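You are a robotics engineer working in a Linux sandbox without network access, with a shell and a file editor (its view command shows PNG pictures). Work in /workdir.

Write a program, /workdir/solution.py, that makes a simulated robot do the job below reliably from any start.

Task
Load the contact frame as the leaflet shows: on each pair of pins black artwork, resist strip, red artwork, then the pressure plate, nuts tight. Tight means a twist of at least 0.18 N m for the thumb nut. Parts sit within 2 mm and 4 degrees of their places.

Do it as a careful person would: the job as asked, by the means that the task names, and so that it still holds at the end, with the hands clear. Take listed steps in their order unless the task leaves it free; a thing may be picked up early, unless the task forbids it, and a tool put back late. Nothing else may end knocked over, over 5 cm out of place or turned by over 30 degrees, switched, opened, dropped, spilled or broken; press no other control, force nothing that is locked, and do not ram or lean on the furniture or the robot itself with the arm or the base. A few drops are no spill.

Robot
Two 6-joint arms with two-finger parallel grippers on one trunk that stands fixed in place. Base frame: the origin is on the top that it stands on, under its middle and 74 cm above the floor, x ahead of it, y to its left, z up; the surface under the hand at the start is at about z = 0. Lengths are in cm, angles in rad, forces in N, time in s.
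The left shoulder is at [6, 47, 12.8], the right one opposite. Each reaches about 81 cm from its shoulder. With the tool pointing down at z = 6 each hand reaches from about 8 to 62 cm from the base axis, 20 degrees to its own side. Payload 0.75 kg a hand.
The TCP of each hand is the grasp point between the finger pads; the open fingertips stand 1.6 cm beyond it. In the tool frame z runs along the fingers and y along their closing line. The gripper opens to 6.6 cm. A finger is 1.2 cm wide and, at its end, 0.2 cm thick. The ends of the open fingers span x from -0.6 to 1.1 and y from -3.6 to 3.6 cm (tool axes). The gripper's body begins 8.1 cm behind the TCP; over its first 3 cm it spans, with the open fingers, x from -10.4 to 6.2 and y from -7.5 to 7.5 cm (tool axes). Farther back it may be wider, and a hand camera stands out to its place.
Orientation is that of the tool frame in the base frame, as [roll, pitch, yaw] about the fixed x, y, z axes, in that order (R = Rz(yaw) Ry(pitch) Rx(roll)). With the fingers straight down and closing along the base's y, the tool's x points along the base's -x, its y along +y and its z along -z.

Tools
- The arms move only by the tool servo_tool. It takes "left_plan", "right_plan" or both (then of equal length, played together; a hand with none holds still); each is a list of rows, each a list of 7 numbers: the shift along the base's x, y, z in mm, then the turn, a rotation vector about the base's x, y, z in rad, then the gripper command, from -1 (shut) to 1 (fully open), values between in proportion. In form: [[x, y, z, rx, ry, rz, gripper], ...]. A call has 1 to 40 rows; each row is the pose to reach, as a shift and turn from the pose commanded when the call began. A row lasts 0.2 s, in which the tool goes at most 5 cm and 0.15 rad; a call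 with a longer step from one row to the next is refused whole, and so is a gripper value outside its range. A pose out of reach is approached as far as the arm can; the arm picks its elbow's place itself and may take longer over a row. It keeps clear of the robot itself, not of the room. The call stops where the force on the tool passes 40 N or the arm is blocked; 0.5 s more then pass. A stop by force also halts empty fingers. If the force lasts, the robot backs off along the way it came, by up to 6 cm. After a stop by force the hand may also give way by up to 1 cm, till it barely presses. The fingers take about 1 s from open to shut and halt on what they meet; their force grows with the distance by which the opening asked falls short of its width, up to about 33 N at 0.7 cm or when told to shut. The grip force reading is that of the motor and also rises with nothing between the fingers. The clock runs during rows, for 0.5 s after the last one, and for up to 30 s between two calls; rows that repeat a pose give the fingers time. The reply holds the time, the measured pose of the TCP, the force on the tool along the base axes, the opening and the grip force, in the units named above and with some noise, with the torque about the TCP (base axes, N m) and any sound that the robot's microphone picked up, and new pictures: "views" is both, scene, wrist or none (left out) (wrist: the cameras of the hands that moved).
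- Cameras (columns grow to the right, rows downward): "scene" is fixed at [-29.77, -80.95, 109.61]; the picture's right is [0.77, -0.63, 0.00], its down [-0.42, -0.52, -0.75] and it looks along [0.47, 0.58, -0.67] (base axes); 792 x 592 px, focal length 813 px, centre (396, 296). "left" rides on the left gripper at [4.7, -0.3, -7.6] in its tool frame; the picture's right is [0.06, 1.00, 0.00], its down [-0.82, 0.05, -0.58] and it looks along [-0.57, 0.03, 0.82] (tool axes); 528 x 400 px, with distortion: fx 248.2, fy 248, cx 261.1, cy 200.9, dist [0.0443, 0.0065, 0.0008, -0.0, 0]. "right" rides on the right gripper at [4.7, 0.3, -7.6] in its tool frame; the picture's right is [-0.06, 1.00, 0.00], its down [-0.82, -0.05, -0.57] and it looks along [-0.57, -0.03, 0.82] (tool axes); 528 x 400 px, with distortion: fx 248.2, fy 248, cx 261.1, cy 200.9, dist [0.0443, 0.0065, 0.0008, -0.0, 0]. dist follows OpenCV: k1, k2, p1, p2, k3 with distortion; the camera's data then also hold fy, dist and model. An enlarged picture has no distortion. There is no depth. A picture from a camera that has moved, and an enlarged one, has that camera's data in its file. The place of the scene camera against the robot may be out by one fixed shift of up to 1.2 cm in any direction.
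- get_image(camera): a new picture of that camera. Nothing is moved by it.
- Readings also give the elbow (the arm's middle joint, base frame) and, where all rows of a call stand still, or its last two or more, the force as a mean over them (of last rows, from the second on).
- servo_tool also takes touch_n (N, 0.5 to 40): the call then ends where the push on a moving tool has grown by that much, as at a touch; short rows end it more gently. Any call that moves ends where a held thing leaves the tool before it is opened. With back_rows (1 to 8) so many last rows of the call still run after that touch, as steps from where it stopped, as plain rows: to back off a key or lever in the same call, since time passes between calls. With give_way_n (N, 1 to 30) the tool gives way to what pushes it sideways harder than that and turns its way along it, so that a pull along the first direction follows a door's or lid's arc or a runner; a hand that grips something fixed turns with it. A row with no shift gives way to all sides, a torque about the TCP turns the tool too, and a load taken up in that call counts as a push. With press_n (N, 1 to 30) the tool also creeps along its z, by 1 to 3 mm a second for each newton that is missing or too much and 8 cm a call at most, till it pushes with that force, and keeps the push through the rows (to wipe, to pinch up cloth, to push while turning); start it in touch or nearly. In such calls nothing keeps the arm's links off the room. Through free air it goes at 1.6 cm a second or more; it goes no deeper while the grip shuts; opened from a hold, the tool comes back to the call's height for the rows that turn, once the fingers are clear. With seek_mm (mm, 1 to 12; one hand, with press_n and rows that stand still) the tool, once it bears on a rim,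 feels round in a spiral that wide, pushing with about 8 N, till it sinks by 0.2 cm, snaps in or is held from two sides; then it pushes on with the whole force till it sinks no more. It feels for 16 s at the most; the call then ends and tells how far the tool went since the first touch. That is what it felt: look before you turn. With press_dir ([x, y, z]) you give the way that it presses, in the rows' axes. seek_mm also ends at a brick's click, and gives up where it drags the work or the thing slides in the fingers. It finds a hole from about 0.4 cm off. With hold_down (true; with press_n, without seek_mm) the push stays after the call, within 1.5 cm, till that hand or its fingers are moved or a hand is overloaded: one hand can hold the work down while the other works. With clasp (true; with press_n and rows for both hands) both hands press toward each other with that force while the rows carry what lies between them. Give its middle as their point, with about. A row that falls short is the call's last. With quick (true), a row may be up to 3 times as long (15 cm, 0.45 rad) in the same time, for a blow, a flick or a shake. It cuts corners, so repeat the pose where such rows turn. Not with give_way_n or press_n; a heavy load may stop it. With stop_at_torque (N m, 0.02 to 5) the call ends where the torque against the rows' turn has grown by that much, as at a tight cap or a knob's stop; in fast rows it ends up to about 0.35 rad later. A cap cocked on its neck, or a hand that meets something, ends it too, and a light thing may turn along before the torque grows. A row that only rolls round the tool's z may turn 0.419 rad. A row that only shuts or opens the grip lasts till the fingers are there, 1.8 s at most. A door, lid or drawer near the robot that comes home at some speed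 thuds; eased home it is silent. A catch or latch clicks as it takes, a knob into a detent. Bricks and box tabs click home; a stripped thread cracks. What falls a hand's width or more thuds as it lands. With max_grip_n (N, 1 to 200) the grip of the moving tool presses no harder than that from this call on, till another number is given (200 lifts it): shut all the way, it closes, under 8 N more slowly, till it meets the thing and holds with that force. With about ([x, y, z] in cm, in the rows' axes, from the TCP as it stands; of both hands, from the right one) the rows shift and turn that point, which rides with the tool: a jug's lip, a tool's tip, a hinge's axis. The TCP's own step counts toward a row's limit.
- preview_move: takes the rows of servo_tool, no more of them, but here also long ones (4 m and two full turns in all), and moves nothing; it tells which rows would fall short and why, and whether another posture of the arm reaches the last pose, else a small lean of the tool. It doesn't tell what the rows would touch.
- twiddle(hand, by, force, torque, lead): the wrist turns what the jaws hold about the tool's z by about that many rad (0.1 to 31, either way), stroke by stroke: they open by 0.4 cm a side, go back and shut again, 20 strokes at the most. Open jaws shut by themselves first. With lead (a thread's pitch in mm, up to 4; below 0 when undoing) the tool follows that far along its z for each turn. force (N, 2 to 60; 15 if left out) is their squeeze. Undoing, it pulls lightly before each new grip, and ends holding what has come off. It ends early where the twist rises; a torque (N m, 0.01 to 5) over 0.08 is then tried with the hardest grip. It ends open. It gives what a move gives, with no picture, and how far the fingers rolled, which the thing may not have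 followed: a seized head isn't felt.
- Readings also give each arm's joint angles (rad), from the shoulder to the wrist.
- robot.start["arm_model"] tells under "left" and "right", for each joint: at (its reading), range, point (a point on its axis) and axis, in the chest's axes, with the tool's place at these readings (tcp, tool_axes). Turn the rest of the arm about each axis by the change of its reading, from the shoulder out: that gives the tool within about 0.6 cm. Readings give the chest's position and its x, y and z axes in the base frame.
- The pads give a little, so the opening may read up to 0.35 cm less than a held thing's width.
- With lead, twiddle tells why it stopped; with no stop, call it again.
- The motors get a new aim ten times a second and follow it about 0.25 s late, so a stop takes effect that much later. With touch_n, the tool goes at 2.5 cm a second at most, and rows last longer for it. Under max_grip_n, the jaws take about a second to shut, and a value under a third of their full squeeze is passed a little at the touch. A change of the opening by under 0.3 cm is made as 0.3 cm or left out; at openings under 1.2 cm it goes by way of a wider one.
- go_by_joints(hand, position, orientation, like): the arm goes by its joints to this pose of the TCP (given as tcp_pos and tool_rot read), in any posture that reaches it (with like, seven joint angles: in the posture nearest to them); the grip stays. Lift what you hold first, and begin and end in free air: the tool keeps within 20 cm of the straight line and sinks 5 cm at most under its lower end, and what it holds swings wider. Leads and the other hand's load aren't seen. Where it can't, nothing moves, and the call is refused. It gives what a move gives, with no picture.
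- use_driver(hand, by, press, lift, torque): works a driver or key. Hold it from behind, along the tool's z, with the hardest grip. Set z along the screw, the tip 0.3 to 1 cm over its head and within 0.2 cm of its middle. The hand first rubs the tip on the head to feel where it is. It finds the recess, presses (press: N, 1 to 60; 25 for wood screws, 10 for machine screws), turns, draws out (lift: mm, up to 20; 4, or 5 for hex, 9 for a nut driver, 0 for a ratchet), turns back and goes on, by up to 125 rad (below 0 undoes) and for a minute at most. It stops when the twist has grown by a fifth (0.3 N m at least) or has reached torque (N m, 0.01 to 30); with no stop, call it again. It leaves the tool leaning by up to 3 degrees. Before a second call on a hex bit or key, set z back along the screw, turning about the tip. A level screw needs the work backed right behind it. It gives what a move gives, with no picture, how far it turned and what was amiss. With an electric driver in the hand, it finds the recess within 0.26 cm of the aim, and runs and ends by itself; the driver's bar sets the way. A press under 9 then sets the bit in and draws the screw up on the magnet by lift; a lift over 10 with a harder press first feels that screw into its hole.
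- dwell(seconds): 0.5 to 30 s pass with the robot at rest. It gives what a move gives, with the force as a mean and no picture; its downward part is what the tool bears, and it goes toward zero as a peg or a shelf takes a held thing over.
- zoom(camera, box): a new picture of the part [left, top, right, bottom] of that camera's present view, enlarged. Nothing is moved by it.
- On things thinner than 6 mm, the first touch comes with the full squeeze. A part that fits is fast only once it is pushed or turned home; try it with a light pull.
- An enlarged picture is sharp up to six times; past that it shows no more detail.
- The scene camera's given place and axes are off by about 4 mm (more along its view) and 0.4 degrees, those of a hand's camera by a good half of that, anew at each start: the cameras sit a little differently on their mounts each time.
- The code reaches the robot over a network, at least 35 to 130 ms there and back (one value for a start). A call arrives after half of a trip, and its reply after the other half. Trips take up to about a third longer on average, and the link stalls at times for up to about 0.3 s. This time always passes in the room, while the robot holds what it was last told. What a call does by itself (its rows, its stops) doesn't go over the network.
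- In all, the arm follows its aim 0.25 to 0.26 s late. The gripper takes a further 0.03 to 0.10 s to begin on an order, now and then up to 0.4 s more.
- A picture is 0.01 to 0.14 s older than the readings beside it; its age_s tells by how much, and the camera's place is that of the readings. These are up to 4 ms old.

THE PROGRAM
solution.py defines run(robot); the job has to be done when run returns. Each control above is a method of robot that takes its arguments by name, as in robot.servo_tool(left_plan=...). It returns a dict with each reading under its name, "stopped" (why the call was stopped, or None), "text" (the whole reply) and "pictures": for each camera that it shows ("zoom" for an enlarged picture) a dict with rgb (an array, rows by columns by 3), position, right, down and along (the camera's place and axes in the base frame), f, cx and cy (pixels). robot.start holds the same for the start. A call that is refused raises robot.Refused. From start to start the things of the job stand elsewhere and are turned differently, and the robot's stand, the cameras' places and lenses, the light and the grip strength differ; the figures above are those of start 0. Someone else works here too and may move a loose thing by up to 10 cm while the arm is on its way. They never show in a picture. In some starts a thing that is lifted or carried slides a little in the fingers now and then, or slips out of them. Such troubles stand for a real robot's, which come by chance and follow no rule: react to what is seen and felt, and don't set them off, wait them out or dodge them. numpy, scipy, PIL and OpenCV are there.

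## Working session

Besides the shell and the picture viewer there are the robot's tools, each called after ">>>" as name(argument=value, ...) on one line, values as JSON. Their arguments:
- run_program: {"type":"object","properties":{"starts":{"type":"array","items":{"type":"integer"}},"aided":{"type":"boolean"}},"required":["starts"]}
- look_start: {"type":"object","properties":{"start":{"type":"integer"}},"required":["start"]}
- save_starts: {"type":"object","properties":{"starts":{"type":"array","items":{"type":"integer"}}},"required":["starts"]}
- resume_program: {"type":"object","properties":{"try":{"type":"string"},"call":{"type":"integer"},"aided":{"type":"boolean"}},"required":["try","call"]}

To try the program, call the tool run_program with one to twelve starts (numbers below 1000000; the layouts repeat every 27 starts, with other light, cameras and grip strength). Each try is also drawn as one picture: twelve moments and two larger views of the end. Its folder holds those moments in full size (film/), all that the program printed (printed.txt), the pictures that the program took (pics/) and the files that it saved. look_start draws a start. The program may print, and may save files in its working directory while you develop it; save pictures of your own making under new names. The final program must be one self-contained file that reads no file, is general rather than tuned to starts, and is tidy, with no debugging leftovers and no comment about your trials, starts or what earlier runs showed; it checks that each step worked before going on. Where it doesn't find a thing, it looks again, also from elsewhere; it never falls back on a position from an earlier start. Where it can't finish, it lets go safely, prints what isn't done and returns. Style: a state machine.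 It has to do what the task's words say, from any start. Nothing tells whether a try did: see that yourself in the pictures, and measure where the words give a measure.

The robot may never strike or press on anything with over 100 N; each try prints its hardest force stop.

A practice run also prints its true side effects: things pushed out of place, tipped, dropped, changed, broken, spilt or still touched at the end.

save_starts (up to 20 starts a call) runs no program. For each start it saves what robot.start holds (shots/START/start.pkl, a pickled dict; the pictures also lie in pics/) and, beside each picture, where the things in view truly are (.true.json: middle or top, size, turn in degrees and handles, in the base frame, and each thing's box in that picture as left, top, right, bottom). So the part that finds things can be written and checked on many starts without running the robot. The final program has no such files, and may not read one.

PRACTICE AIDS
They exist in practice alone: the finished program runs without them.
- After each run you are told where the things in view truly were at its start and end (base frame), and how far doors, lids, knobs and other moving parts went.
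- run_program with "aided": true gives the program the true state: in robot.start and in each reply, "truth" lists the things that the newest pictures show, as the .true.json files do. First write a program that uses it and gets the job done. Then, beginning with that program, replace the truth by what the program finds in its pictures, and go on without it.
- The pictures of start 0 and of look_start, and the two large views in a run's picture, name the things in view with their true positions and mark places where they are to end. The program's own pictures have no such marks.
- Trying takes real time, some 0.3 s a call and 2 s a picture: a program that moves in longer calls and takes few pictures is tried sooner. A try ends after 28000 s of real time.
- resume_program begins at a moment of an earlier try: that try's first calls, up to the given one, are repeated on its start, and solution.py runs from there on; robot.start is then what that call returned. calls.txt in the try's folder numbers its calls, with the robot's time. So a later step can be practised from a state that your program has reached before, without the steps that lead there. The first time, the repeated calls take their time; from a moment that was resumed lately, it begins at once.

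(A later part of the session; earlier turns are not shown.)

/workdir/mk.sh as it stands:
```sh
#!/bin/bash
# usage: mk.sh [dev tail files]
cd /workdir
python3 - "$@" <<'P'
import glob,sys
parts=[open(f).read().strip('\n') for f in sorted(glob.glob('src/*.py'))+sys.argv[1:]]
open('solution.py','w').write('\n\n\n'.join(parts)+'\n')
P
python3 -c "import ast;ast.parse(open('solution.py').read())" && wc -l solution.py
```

>>> run_program(starts=[263,290,317,208,238,252], aided=true)

```text
start 263: the program ran to its end; ended at 1409 s after 1133 calls; force stops 0; side effects: none; picture: runs/112_start263/film.png
truly, at the start (base frame, cm): register pin middle [25.8, 48.1, 2.1], turned 90.0 degrees; register pin middle [25.8, 44.1, 2.1], turned 90.0 degrees; register pin middle [25.8, 40.1, 2.1], turned 90.0 degrees; register pin middle [25.8, 36.1, 2.1], turned 90.0 degrees; bottom artwork middle [33.0, 46.0, 1.6], turned -3.0 degrees; resist strip middle [49.0, 45.2, 1.5], turned -3.0 degrees; top artwork middle [41.0, 45.6, 1.6], turned -3.0 degrees; bottom artwork middle [39.9, -3.7, 1.6], turned 5.0 degrees; resist strip middle [31.9, -4.3, 1.5], turned 5.0 degrees; top artwork middle [47.9, -3.0, 1.6], turned 5.0 degrees; pressure plate middle [47.5, 21.5, 1.7], turned -90.0 degrees; thumb nut middle [50.3, -13.7, 0.8], turned -163.0 degrees; thumb nut middle [8.2, 9.1, 0.8], turned -83.0 degrees; artwork rest middle [39.9, -3.7, 0.7], turned -85.0 degrees; contact frame base middle [31.0, 19.0, 2.7], turned -90.0 degrees; register pin holder middle [25.8, 42.1, 0.7], turned -90.0 degrees
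truly, at the end (base frame, cm): register pin middle [25.4, 14.0, 2.9], turned 34.0 degrees; register pin middle [36.6, 14.0, 2.9], turned 56.0 degrees; register pin middle [25.4, 24.0, 2.9], turned 56.0 degrees; register pin middle [36.6, 24.0, 2.9], turned 79.0 degrees; bottom artwork middle [31.0, 24.0, 2.5], turned 90.0 degrees; resist strip middle [31.0, 24.0, 2.8], turned 90.0 degrees; top artwork middle [31.0, 24.1, 3.0], turned -90.0 degrees; bottom artwork middle [31.0, 14.0, 2.6], turned -90.0 degrees; resist strip middle [31.0, 14.0, 2.8], turned -90.0 degrees; top artwork middle [30.9, 14.0, 3.0], turned -90.0 degrees; pressure plate middle [30.9, 19.0, 4.9], turned 90.0 degrees; thumb nut middle [30.9, 29.0, 4.8], turned -29.0 degrees; thumb nut middle [31.0, 9.0, 4.8], turned -137.0 degrees; register pin holder middle [26.0, 42.1, 0.7], turned -90.0 degrees; artwork rest middle [41.0, 45.6, 0.7], turned -93.0 degrees; spacer sleeve middle [30.5, -33.0, 1.6], turned 90.0 degrees
PICK: the thumb nut is not seen at [ 38.9 -15.2   0. ]
The contact frame is loaded and its nuts are tight.
cpu 112 [np.float64(0.34), np.float64(0.3)]

start 290: the program ran to its end; ended at 1207 s after 935 calls; force stops 0; side effects: none; picture: runs/112_start290/film.png
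truly, at the start (base frame, cm): register pin middle [25.8, 48.1, 2.1], turned 90.0 degrees; register pin middle [25.8, 44.1, 2.1], turned 90.0 degrees; register pin middle [25.8, 40.1, 2.1], turned 90.0 degrees; register pin middle [25.8, 36.1, 2.1], turned 90.0 degrees; bottom artwork middle [33.0, 46.0, 1.6], turned -3.0 degrees; resist strip middle [49.0, 45.2, 1.5], turned -3.0 degrees; top artwork middle [41.0, 45.6, 1.6], turned -3.0 degrees; bottom artwork middle [39.9, -3.7, 1.6], turned 5.0 degrees; resist strip middle [31.9, -4.3, 1.5], turned 5.0 degrees; top artwork middle [47.9, -3.0, 1.6], turned 5.0 degrees; pressure plate middle [47.5, 21.5, 1.7], turned -90.0 degrees; thumb nut middle [50.3, -13.7, 0.8], turned -163.0 degrees; thumb nut middle [8.2, 9.1, 0.8], turned -83.0 degrees; leaflet middle [59.9, -51.0, 13.3], turned -90.0 degrees; spacer sleeve middle [42.5, -33.0, 1.6], turned 90.0 degrees; spacer sleeve middle [36.5, -33.0, 1.6], turned 90.0 degrees
truly, at the end (base frame, cm): register pin middle [25.4, 14.0, 2.9], turned 34.0 degrees; register pin middle [36.6, 14.0, 2.9], turned 56.0 degrees; register pin middle [25.3, 24.0, 2.9], turned 79.0 degrees; register pin middle [36.5, 24.0, 2.9], turned 136.0 degrees; bottom artwork middle [30.9, 23.9, 2.5], turned 90.0 degrees; resist strip middle [30.9, 23.9, 2.8], turned 90.0 degrees; top artwork middle [31.0, 24.0, 3.0], turned 90.0 degrees; bottom artwork middle [31.0, 14.0, 2.6], turned 90.0 degrees; resist strip middle [31.0, 14.0, 2.8], turned -90.0 degrees; top artwork middle [30.9, 14.0, 3.0], turned -90.0 degrees; pressure plate middle [31.0, 19.0, 4.9], turned 90.0 degrees; thumb nut middle [30.9, 29.0, 4.8], turned 179.0 degrees; thumb nut middle [31.0, 9.0, 4.8], turned -134.0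 degrees; artwork rest middle [41.0, 45.6, 0.7], turned -93.0 degrees; register pin holder middle [25.8, 41.9, 0.7], turned -89.0 degrees; spacer sleeve middle [36.5, -33.0, 1.6], turned 90.0 degrees
The contact frame is loaded and its nuts are tight.
cpu 74 [np.float64(0.34), np.float64(0.45)]

start 317: the program ran to its end; ended at 1269 s after 947 calls; force stops 0; side effects: none; picture: runs/112_start317/film.png
truly, at the start (base frame, cm): register pin middle [25.8, 48.1, 2.1], turned 90.0 degrees; register pin middle [25.8, 44.1, 2.1], turned 90.0 degrees; register pin middle [25.8, 40.1, 2.1], turned 90.0 degrees; register pin middle [25.8, 36.1, 2.1], turned 90.0 degrees; bottom artwork middle [33.0, 46.0, 1.6], turned -3.0 degrees; resist strip middle [49.0, 45.2, 1.5], turned -3.0 degrees; top artwork middle [41.0, 45.6, 1.6], turned -3.0 degrees; bottom artwork middle [39.9, -3.7, 1.6], turned 5.0 degrees; resist strip middle [31.9, -4.3, 1.5], turned 5.0 degrees; top artwork middle [47.9, -3.0, 1.6], turned 5.0 degrees; pressure plate middle [47.5, 21.5, 1.7], turned -90.0 degrees; thumb nut middle [50.3, -13.7, 0.8], turned -163.0 degrees; thumb nut middle [8.2, 9.1, 0.8], turned -83.0 degrees; leaflet middle [59.9, -51.0, 13.3], turned -90.0 degrees; spacer sleeve middle [42.5, -33.0, 1.6], turned 90.0 degrees; spacer sleeve middle [36.5, -33.0, 1.6], turned 90.0 degrees
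truly, at the end (base frame, cm): register pin middle [25.4, 14.0, 2.9], turned 11.0 degrees; register pin middle [36.6, 14.0, 2.9], turned 56.0 degrees; register pin middle [25.4, 24.0, 2.9], turned 57.0 degrees; register pin middle [36.6, 24.0, 2.9], turned 79.0 degrees; bottom artwork middle [31.0, 23.9, 2.5], turned 90.0 degrees; resist strip middle [31.0, 23.9, 2.8], turned 90.0 degrees; top artwork middle [31.0, 23.9, 3.0], turned -90.0 degrees; bottom artwork middle [31.0, 14.0, 2.6], turned -90.0 degrees; resist strip middle [31.0, 14.0, 2.8], turned -90.0 degrees; top artwork middle [31.0, 14.0, 3.0], turned -90.0 degrees; pressure plate middle [30.9, 19.0, 4.9], turned 90.0 degrees; thumb nut middle [31.0, 29.0, 4.8], turned 165.0 degrees; thumb nut middle [31.0, 9.0, 4.8], turned 176.0 degrees; artwork rest middle [41.0, 45.6, 0.7], turned -93.0 degrees; register pin holder middle [25.8, 42.0, 0.7], turned -90.0 degrees; spacer sleeve middle [30.5, -33.0, 1.6], turned 90.0 degrees
The contact frame is loaded and its nuts are tight.
cpu 72 [np.float64(0.3), np.float64(0.28)]

start 208: the program ran to its end; ended at 1276 s after 967 calls; force stops 0; side effects: none; picture: runs/112_start208/film.png
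truly, at the start (base frame, cm): register pin middle [23.3, 50.8, 2.1], turned 77.0 degrees; register pin middle [22.4, 46.9, 2.1], turned 77.0 degrees; register pin middle [21.6, 43.0, 2.1], turned 77.0 degrees; register pin middle [20.7, 39.1, 2.1], turned 77.0 degrees; bottom artwork middle [33.6, 43.7, 1.6], turned -7.0 degrees; resist strip middle [49.4, 41.7, 1.5], turned -7.0 degrees; top artwork middle [41.5, 42.7, 1.6], turned -7.0 degrees; bottom artwork middle [41.7, -2.7, 1.6], turned 5.0 degrees; resist strip middle [33.7, -3.4, 1.5], turned 5.0 degrees; top artwork middle [49.6, -2.0, 1.6], turned 5.0 degrees; pressure plate middle [46.6, 18.9, 1.7], turned -98.0 degrees; thumb nut middle [12.4, 13.1, 0.8], turned -115.0 degrees; thumb nut middle [46.1, -14.2, 0.8], turned -153.0 degrees; leaflet middle [59.9, -51.0, 13.3], turned -90.0 degrees; spacer sleeve middle [42.5, -33.0, 1.6], turned 90.0 degrees; spacer sleeve middle [36.5, -33.0, 1.6], turned 90.0 degrees
truly, at the end (base frame, cm): register pin middle [36.5, 24.0, 2.9], turned 34.0 degrees; register pin middle [25.3, 24.0, 2.9], turned 34.0 degrees; register pin middle [25.4, 14.0, 2.9], turned 34.0 degrees; register pin middle [36.6, 14.0, 2.9], turned 56.0 degrees; bottom artwork middle [30.9, 24.1, 2.5], turned -90.0 degrees; resist strip middle [31.0, 24.1, 2.8], turned -90.0 degrees; top artwork middle [30.9, 24.0, 3.0], turned 90.0 degrees; bottom artwork middle [31.0, 14.1, 2.6], turned -90.0 degrees; resist strip middle [31.1, 14.1, 2.8], turned -90.0 degrees; top artwork middle [31.0, 14.0, 3.0], turned -90.0 degrees; pressure plate middle [30.9, 19.0, 4.9], turned 90.0 degrees; thumb nut middle [31.0, 9.0, 4.8], turned -143.0 degrees; thumb nut middle [30.9, 29.0, 4.8], turned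 -162.0 degrees; register pin holder middle [22.0, 45.0, 0.7], turned -103.0 degrees; artwork rest middle [41.5, 42.7, 0.7], turned -97.0 degrees; spacer sleeve middle [30.5, -33.0, 1.6], turned 90.0 degrees
The contact frame is loaded and its nuts are tight.
cpu 83 [np.float64(0.33), np.float64(0.29)]

start 238: the program ran to its end; ended at 1139 s after 926 calls; force stops 0; side effects: none; picture: runs/112_start238/film.png
truly, at the start (base frame, cm): register pin middle [17.9, 41.0, 2.1], turned 70.0 degrees; register pin middle [16.6, 37.2, 2.1], turned 70.0 degrees; register pin middle [15.2, 33.5, 2.1], turned 70.0 degrees; register pin middle [13.8, 29.7, 2.1], turned 70.0 degrees; bottom artwork middle [32.8, 41.6, 1.6], turned 13.0 degrees; resist strip middle [48.4, 45.1, 1.5], turned 13.0 degrees; top artwork middle [40.6, 43.4, 1.6], turned 13.0 degrees; bottom artwork middle [47.9, -6.1, 1.6], turned 16.0 degrees; resist strip middle [40.3, -8.3, 1.5], turned 16.0 degrees; top artwork middle [55.6, -3.9, 1.6], turned 16.0 degrees; pressure plate middle [47.3, 22.0, 1.7], turned -85.0 degrees; thumb nut middle [21.7, -11.6, 0.8], turned 108.0 degrees; thumb nut middle [16.5, 23.8, 0.8], turned 128.0 degrees; leaflet middle [59.9, -51.0, 13.3], turned -90.0 degrees; spacer sleeve middle [42.5, -33.0, 1.6], turned 90.0 degrees; spacer sleeve middle [36.5, -33.0, 1.6], turned 90.0 degrees
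truly, at the end (base frame, cm): register pin middle [25.3, 14.1, 2.9], turned 33.0 degrees; register pin middle [36.5, 14.0, 2.9], turned 78.0 degrees; register pin middle [25.4, 24.1, 2.9], turned 76.0 degrees; register pin middle [36.6, 24.0, 2.9], turned 88.0 degrees; bottom artwork middle [31.0, 24.0, 2.5], turned -90.0 degrees; resist strip middle [31.0, 24.0, 2.8], turned 90.0 degrees; top artwork middle [31.0, 24.0, 3.0], turned 90.0 degrees; bottom artwork middle [31.0, 14.1, 2.6], turned -90.0 degrees; resist strip middle [31.0, 14.1, 2.8], turned -91.0 degrees; top artwork middle [30.9, 14.0, 3.0], turned -91.0 degrees; pressure plate middle [30.9, 19.1, 4.9], turned 90.0 degrees; thumb nut middle [31.0, 29.0, 4.8], turned -145.0 degrees; thumb nut middle [30.9, 9.0, 4.8], turned 153.0 degrees; artwork rest middle [40.6, 43.4, 0.7], turned -77.0 degrees; spacer sleeve middle [30.5, -33.0, 1.6], turned 90.0 degrees; spacer sleeve middle [36.5, -33.0, 1.6], turned 90.0 degrees
The contact frame is loaded and its nuts are tight.
cpu 48 [np.float64(0.4), np.float64(0.4)]

start 252: the program ran to its end; ended at 1236 s after 929 calls; force stops 0; side effects: none; picture: runs/112_start252/film.png
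truly, at the start (base frame, cm): register pin middle [25.0, 50.9, 2.1], turned 77.0 degrees; register pin middle [24.1, 47.0, 2.1], turned 77.0 degrees; register pin middle [23.2, 43.1, 2.1], turned 77.0 degrees; register pin middle [22.3, 39.2, 2.1], turned 77.0 degrees; bottom artwork middle [34.3, 44.6, 1.6], turned 5.0 degrees; resist strip middle [50.3, 45.9, 1.5], turned 5.0 degrees; top artwork middle [42.3, 45.2, 1.6], turned 5.0 degrees; bottom artwork middle [45.5, -7.5, 1.6], turned -10.0 degrees; resist strip middle [37.7, -6.1, 1.5], turned -10.0 degrees; top artwork middle [53.4, -8.9, 1.6], turned -10.0 degrees; pressure plate middle [47.8, 19.6, 1.7], turned -90.0 degrees; thumb nut middle [13.8, 15.2, 0.8], turned 44.0 degrees; thumb nut middle [24.5, -0.1, 0.8], turned -151.0 degrees; leaflet middle [59.9, -51.0, 13.3], turned -90.0 degrees; spacer sleeve middle [42.5, -33.0, 1.6], turned 90.0 degrees; spacer sleeve middle [36.5, -33.0, 1.6], turned 90.0 degrees
truly, at the end (base frame, cm): register pin middle [36.6, 24.0, 2.9], turned 11.0 degrees; register pin middle [36.6, 14.0, 2.9], turned 34.0 degrees; register pin middle [25.4, 14.0, 2.9], turned 34.0 degrees; register pin middle [25.4, 24.0, 2.9], turned 57.0 degrees; bottom artwork middle [31.0, 24.0, 2.5], turned 90.0 degrees; resist strip middle [31.1, 24.0, 2.8], turned -90.0 degrees; top artwork middle [31.0, 24.0, 3.0], turned 90.0 degrees; bottom artwork middle [31.0, 14.1, 2.6], turned -90.0 degrees; resist strip middle [31.0, 14.1, 2.8], turned -90.0 degrees; top artwork middle [31.0, 14.0, 3.0], turned 90.0 degrees; pressure plate middle [31.0, 19.0, 4.9], turned 90.0 degrees; thumb nut middle [31.0, 29.0, 4.8], turned -42.0 degrees; thumb nut middle [31.0, 9.0, 4.8], turned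 -137.0 degrees; register pin holder middle [23.7, 44.9, 0.7], turned -104.0 degrees; artwork rest middle [42.3, 45.2, 0.7], turned -85.0 degrees; spacer sleeve middle [30.5, -33.0, 1.6], turned 90.0 degrees
The contact frame is loaded and its nuts are tight.
cpu 48 [np.float64(0.39), np.float64(0.39)]
```

```bash
cd /workdir && grep -v "preview" runs/112_start263/log.txt | awk '/PICK.*thumb nut\(5/{p=1} p{print}' | cut -c1-220 | head -120
```

```text
[565] PICK t=606 left ('thumb nut', (0, 10.0, 4.0)) thumb nut(50.5,-15.5,0.00|-0)
[567]    first_allowed right n36 k0 cost1.3 tips[ 46.  -15.8  21.4] head-180 lean28
[571]    fit d114 Nut s0.98 v1.00 d32 [ 0.01 -0.1   0.16] [-4.17 -0.79  0.29]
[572]    first_allowed right n35 k0 cost3.7 tips[ 49.7 -14.1   7.8] head-60 lean-8
[576]    fit d115 Nut s0.95 v1.00 d18 [ 0.05  0.   -0.01] [ 0.16 -1.9   8.06]
[577]    first_allowed right n34 k0 cost3.0 tips[ 47.7 -17.1   7. ] head-150 lean40
[582]    fit d116 Nut s0.93 v1.00 d19 [-0.02 -0.07  0.07] [-2.06  0.38 -4.04]
[583]    first_allowed right n33 k0 cost2.0 tips[ 47.6 -13.9   7. ] head150 lean40
[589]    fit d117 Nut s0.90 v1.00 d18 [-0.11 -0.01  0.12] [ 1.28 -0.62  0.3 ]
[590]    first_allowed right n32 k0 cost2.4 tips[ 51.2 -16.8   7.8] head120 lean-8
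[595]    fit d118 Nut s0.94 v1.00 d18 [-0.01 -0.01  0.01] [-0.45  0.57 -4.39]
[596]    first_allowed right n31 k0 cost2.0 tips[ 47.2 -15.5   7. ] head-180 lean40
[601]    fit d119 Nut s0.95 v1.00 d18 [-0.03 -0.01  0.06] [-1.6   0.29 -4.49]
[602]    first_allowed right n30 k0 cost1.9 tips[ 49.1 -14.7   7.8] head-30 lean-8
[608]    fit d120 Nut s0.90 v1.00 d18 [-0.07  0.05  0.11] [ 0.86  0.04 13.11]
[608] CALIBRATED right 7 gauge [ 0.1 -1.8] 0.0 base [-0.46 -1.26  0.09] [ 0.04  0.21 -0.72] joints [-1.12 -0.35  0.35  2.7  -0.45 -0.6 ] mount [ 0.28  0.04 -0.05]
[609]    first_allowed right n78 k0 cost0.1 tips[ 50.4 -15.6   0.5] head45 lean0
[613]    fit d121 Nut s0.96 v1.00 d19 [-0.03 -0.05  0.1 ] [-0.97 -0.1  -0.  ]
[613]    sight nut at [ 50.42 -15.54   0.1 ]
[617]    fit d122 Nut s0.94 v1.00 d13 [-0.04 -0.03  0.13] [-0.02  0.02 -0.  ]
[617]    sight nut at [ 50.4  -15.53   0.13]
[618]    settle miss 0.01 0.08
[619]    settle miss 0.11 0.02
[620]    set_fingers (0, 20.0) -> 2.52 tips[ 50.45 -15.55   0.38]
[626]    fit d123 Nut s0.93 v1.00 d11 [0.12 0.09 0.05] [ 0.88 -3.06  0.  ]
[626] LAY_DOWN t=688 right ('thumb nut', (0, 10.0, 4.0)) 
[627]    first_allowed right n22 k0 cost0.4 tips[ 51.  -14.7   0.9] head-60 lean3
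[628]    first_allowed right n22 k0 cost0.2 tips[ 49.  -14.8   0.9] head15 lean3
[629]    first_allowed right n14 k0 cost0.8 tips[ 51.1 -12.7   0.9] head-105 lean3
[630]    first_allowed right n22 k0 cost0.4 tips[ 49.  -12.7   0.9] head-45 lean3
[631]    first_allowed right n22 k0 cost0.0 tips[ 47.  -14.9   0.9] head45 lean3
[632]    first_allowed right n22 k0 cost0.0 tips[ 45.  -14.9   0.9] head45 lean3
[633]    first_allowed right n23 k0 cost0.0 tips[ 43.  -14.9   0.9] head45 lean3
[634]    first_allowed right n23 k0 cost0.0 tips[ 41.  -14.9   0.9] head45 lean3
[635]    first_allowed right n23 k0 cost0.0 tips[ 39.  -14.9   0.9] head45 lean3
[641]    fit d124 Nut s0.90 v1.00 d11 [-0.02 -0.01  0.02] [-0.05  0.3  -0.  ]
[642]    settle miss 0.02 0.00
[643]    dip 1.00 mark[[7.86, -32.19, 0.01]]
[644]    set_fingers (3.75, None) -> 3.7 tips[ 38.81 -15.11   0.35]
[645] FIND_PART t=719 right ('thumb nut', (0, 10.0, 4.0)) 
[645] PICK t=719 right ('thumb nut', (0, 10.0, 4.0)) thumb nut(39.1,-14.8,0.00|0)
[648]    first_allowed left n7 k0 cost2.4 tips[ 39.1 -14.7   0.5] head-60 lean-35
[652]    fit d125 Nut s0.93 v1.00 d16 [-0.23 -0.42  0.04] [-0.66 -0.19  0.  ]
[652]    sight nut at [ 38.87 -15.23   0.04]
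[656]    fit d126 Nut s0.23 v1.00 d11 [ 0.01  0.12 -0.22] [ 0.05  0.18 -0.  ]
[656]    sight RAISED the thumb nut is not seen at [ 38.9 -15.2   0. ]
[656] RECOVER t=733 left ('thumb nut', (0, 10.0, 4.0)) thumb nut(38.9,-15.2,0.00|0)
[656] TROUBLE the thumb nut is not seen at [ 38.9 -15.2   0. ]
[658] FIND_PART t=736 left ('thumb nut', (0, 10.0, 4.0)) 
[659]    first_allowed left n2 k0 cost2.8 tips[31.6 -3.3 17. ] head-60 lean-25
[663]    things thumb nut(47.8,-18.4,0.00|0)
[663] PICK t=741 left ('thumb nut', (0, 10.0, 4.0)) thumb nut(47.8,-18.4,0.00|0)
[665]    first_allowed right n99 k0 cost0.2 tips[ 47.7 -18.4   0.5] head0 lean0
[669]    fit d127 Nut s0.93 v1.00 d19 [ 0.02 -0.08  0.06] [-0.61  0.4  -0.  ]
[669]    sight nut at [ 47.85 -18.45   0.06]
[673]    fit d128 Nut s0.92 v1.00 d13 [-0.02  0.04  0.09] [0.01 0.05 0.  ]
[673]    sight nut at [ 47.86 -18.39   0.09]
[673]    settle miss 0.13 0.35
[674]    settle miss 0.05 0.02
[675]    set_fingers (0, 20.0) -> 2.48 tips[ 47.83 -18.47   0.41]
[681]    fit d129 Nut s0.91 v1.00 d11 [0.05 0.01 0.03] [ 0.2  -2.01 -0.  ]
[681] LAY_DOWN t=763 right ('thumb nut', (0, 10.0, 4.0)) 
[682]    first_allowed right n22 k0 cost0.1 tips[ 47.  -14.9   1. ] head30 lean2
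[683]    first_allowed right n22 k0 cost0.2 tips[ 49.  -14.8   1. ] head15 lean2
[684]    first_allowed right n22 k0 cost0.0 tips[ 45.  -14.9   1. ] head45 lean2
[685]    first_allowed right n22 k0 cost0.6 tips[ 51.1 -14.7   1. ] head-90 lean2
[686]    first_allowed right n22 k0 cost0.5 tips[ 49.2 -12.8   1. ] head150 lean2
[687]    first_allowed right n22 k0 cost0.1 tips[ 43.  -14.9   1. ] head30 lean2
[688]    first_allowed right n16 k0 cost1.2 tips[ 51.2 -12.8   1. ] head180 lean2
[689]    first_allowed right n23 k0 cost0.2 tips[ 41.  -14.8   1. ] head-15 lean2
[690]    first_allowed right n23 k0 cost0.2 tips[ 39.  -14.8   1. ] head15 lean2
[691]    first_allowed right n22 k0 cost0.1 tips[ 37.  -14.9   1. ] head45 lean2
[692]    first_allowed right n22 k0 cost0.2 tips[ 35.  -14.9   1. ] head45 lean2
[698]    fit d130 Nut s0.90 v1.00 d11 [ 0.01 -0.03 -0.02] [-1.12  0.05  0.  ]
[699]    settle miss 0.13 0.01
[700]    dip 1.00 mark[[3.69, -32.17, 0.01]]
[701]    set_fingers (3.75, None) -> 3.75 tips[ 34.67 -15.09   0.38]
[702] FIND_PART t=796 right ('thumb nut', (0, 10.0, 4.0)) 
[702] PICK t=796 right ('thumb nut', (0, 10.0, 4.0)) thumb nut(35.1,-14.8,0.00|45)
[705]    first_allowed left n10 k0 cost2.8 tips[ 35.2 -14.9   0.5] head135 lean28
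[710]    fit d131 Nut s1.00 v1.00 d19 [-0.61 -0.04  0.02] [ 0.19 -0.08 -0.  ]
[710]    sight nut at [ 34.7  -15.26   0.02]
[714]    fit d132 Nut s0.97 v1.00 d12 [-0.   -0.02 -0.03] [0.04 0.01 0.  ]
[714]    sight nut at [ 34.72 -15.28  -0.03]
[714]    settle miss 0.10 0.34
[715]    settle miss 0.10 0.17
[716]    set_fingers (0, 20.0) -> 2.44 tips[ 34.85 -15.32   0.35]
[722]    fit d133 Nut s0.91 v1.00 d10 [ 0.    0.02 -0.04] [ 0.62 -0.16 -0.  ]
[722] PLACE t=821 left ('thumb nut', (0, 10.0, 4.0)) 
[723]    first_allowed left n24 k0 cost0.2 tips[31.  27.3  5. ] head-60 lean28
[728]    fit d134 Nut s0.82 v1.00 d10 [0.06 0.01 0.05] [ 0.2  -1.99 -0.01]
[728]    fit d135 Frame s0.81 v0.43 d24 [-0.02  0.07  0.03] [-0.02 -0.03 -0.43]
[732]    fit d136 Nut s0.93 v1.00 d10 [-0.03 -0.01  0.04] [-0.55  1.39  0.  ]
[732]    fit d137 Frame s0.78 v0.24 d19 [ 0.06 -0.01  0.01] [0.   0.03 0.47]
[733]    settle miss 0.06 0.02
[734]    dip 0.98 mark[[-0.1, 10.1, 4.91]]
[736]    set_fingers (3.75, None) -> 3.75 tips[31.02 27.44  4.94]
[737] CHECK t=837 left ('thumb nut', (0, 10.0, 4.0)) 
[740]    fit d138 Nut s0.97 v1.00 d14 [-0.01 -0.02  0.08] [ 0.07 -0.2  -0.  ]
[740]    sight nut at [31.12 27.24  4.69]
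[740] SCREW t=838 left  
[741]    first_allowed left n23 k0 cost0.0 tips[31.4 16.5 15.1] head-60 lean15
[744]    fit d139 Frame s0.76 v0.89 d25 [-0.04 -0.    0.01] [ 0.02 -0.03 -0.4 ]
[748]    fit d140 Nut s0.90 v1.00 d13 [ 0.11 -0.08  0.37] [-0.01 -0.   -0.  ]
[748]    sight nut at [31.15  7.18  4.67]
[753]    fit d141 Nut s0.88 v1.00 d11 [-0.03  0.01 -0.09] [ 0.07 -0.02  0.  ]
[753]    sight nut at [31.13  7.18  4.63]
[757]    settle miss 0.05 0.11
[757]       go [ 0.05 -0.1   0.11] dq[ 0.8 -2.4  0.1 -0.8 -4.5  0.7] lead[  0.5 -43.5  16.8   5.2 -22.6  -2.3] q[ 0.99  0.42  1.53 -0.02  1.19  2.65]
[757]       go [-0.05  0.12 -0.03] dq[-1.1 -2.7  5.5  1.5 -1.5 -1.9] lead[ -3.5   0.4   7.4   5.7 -13.9  -5.1] q[ 0.99  0.42  1.54 -0.01  1.19  2.65]
[757]       go [-0.15  0.17 -0.17] dq[ 1.1  0.5  5.3 -0.9  2.4  2.2] lead[  0.1  -1.1  -3.6   1.8 -16.9  -2. ] q[ 0.99  0.42  1.54 -0.02  1.19  2.65]
[757]       go [-0.04  0.02 -0.11] dq[-1.1  1.1  2.   3.4 -1.5 -2.1] lead[ -3.5 -12.8  -3.4   3.7 -21.8  -6.1] q[ 0.99  0.42  1.53 -0.01  1.19  2.65]
[758]    set_fingers (0, 200) -> 2.43 tips[31.13  6.91  5.09]
[759]    roll -2.65 q6 -2.63 tw 0.06 open 2.42 [31.24  7.16  4.95]
[760]    set_fingers (4.8, None) -> 4.81 tips[31.37  7.    4.85]
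[764]    fit d142 Nut s0.95 v1.00 d11 [-0.09 -0.   -0.07] [-0.   -0.03 -0.  ]
[764]    sight nut at [31.14  7.16  4.55]
[767]    settle miss 0.03 0.06
[768]    set_fingers (0, 200) -> 2.44 tips[31.14  6.98  5.03]
[769]    roll -2.65 q6 -2.64 tw 0.07 open 2.42 [31.12  7.21  4.9 ]
```

```bash
cd /workdir && ./mk.sh && rm -rf src_113 && cp -r src src_113 && cp solution.py final_113.py && awk 'length>120' solution.py | wc -l; grep -n -i "truth\|debug\|start [0-9]\|open(\|pickle" solution.py; python3 -m pyflakes solution.py 2>&1 | head; sed -n 1,95p solution.py
```

```text
2092 solution.py
0
python3.13: No module named pyflakes
"""Loads the contact frame as its leaflet shows.

The order is: four register pins; on each pair of them a black artwork, a resist strip and a red artwork; the
pressure plate; two thumb nuts, tightened in turn.

Things are found by fitting models of their edges to the pictures. The frame serves as the target against which the
arm and its camera are calibrated. Each part is measured again between the fingers, let go only once it has gone in,
and looked at afterwards. The state machine that leads through all this is the class Job at the end of the file.
"""
import copy
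from dataclasses import dataclass
from enum import Enum, auto
from itertools import chain, product

import cv2
import numpy as np
from scipy.spatial.transform import Rotation

# ---------------------------------------------------------------------------
# Geometry. Lengths are in cm, poses are 4 x 4 matrices.
# ---------------------------------------------------------------------------

X_AXIS, Y_AXIS, Z_AXIS = np.eye(3)
DEG = np.pi / 180


def unit(v):
    v = np.asarray(v, float)
    return v / np.maximum(np.linalg.norm(v, axis=-1, keepdims=True), 1e-12)


def norm(v):
    return float(np.linalg.norm(v))


def wrap(angle, period=2 * np.pi):
    return (angle + period / 2) % period - period / 2


def rot(vector):
    return cv2.Rodrigues(np.asarray(vector, float))[0]


def rot_vector(R):
    return Rotation.from_matrix(R).as_rotvec()


def pose(position=(0, 0, 0), R=None):
    T = np.eye(4)
    T[:3, 3] = position
    if R is not None:
        T[:3, :3] = R
    return T


def shift(x=0.0, y=0.0, z=0.0):
    return pose((x, y, z))


def turn(axis, angle):
    return pose(R=rot(np.asarray(axis) * angle))


def flat_pose(x, y, z, yaw):
    return pose((x, y, z), rot(Z_AXIS * yaw))


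def inv(T):
    return pose(-T[:3, :3].T @ T[:3, 3], T[:3, :3].T)


def apply(T, points):
    return np.asarray(points, float) @ T[:3, :3].T + T[:3, 3]


def yaw_of(T):
    return float(np.arctan2(T[1, 0], T[0, 0]))


def tilt_of(T):
    return float(np.arccos(np.clip(T[2, 2], -1, 1)))


def pose_gap(A, B):
    """Shift and rotation vector, in base axes, that lead from pose A to pose B."""
    return np.r_[B[:3, 3] - A[:3, 3], rot_vector(B[:3, :3] @ A[:3, :3].T)]


def moved(T, gap):
    return pose(T[:3, 3] + gap[:3], rot(gap[3:]) @ T[:3, :3])


# ---------------------------------------------------------------------------
# Pictures, and fitting a part's edges to them
# ---------------------------------------------------------------------------
```

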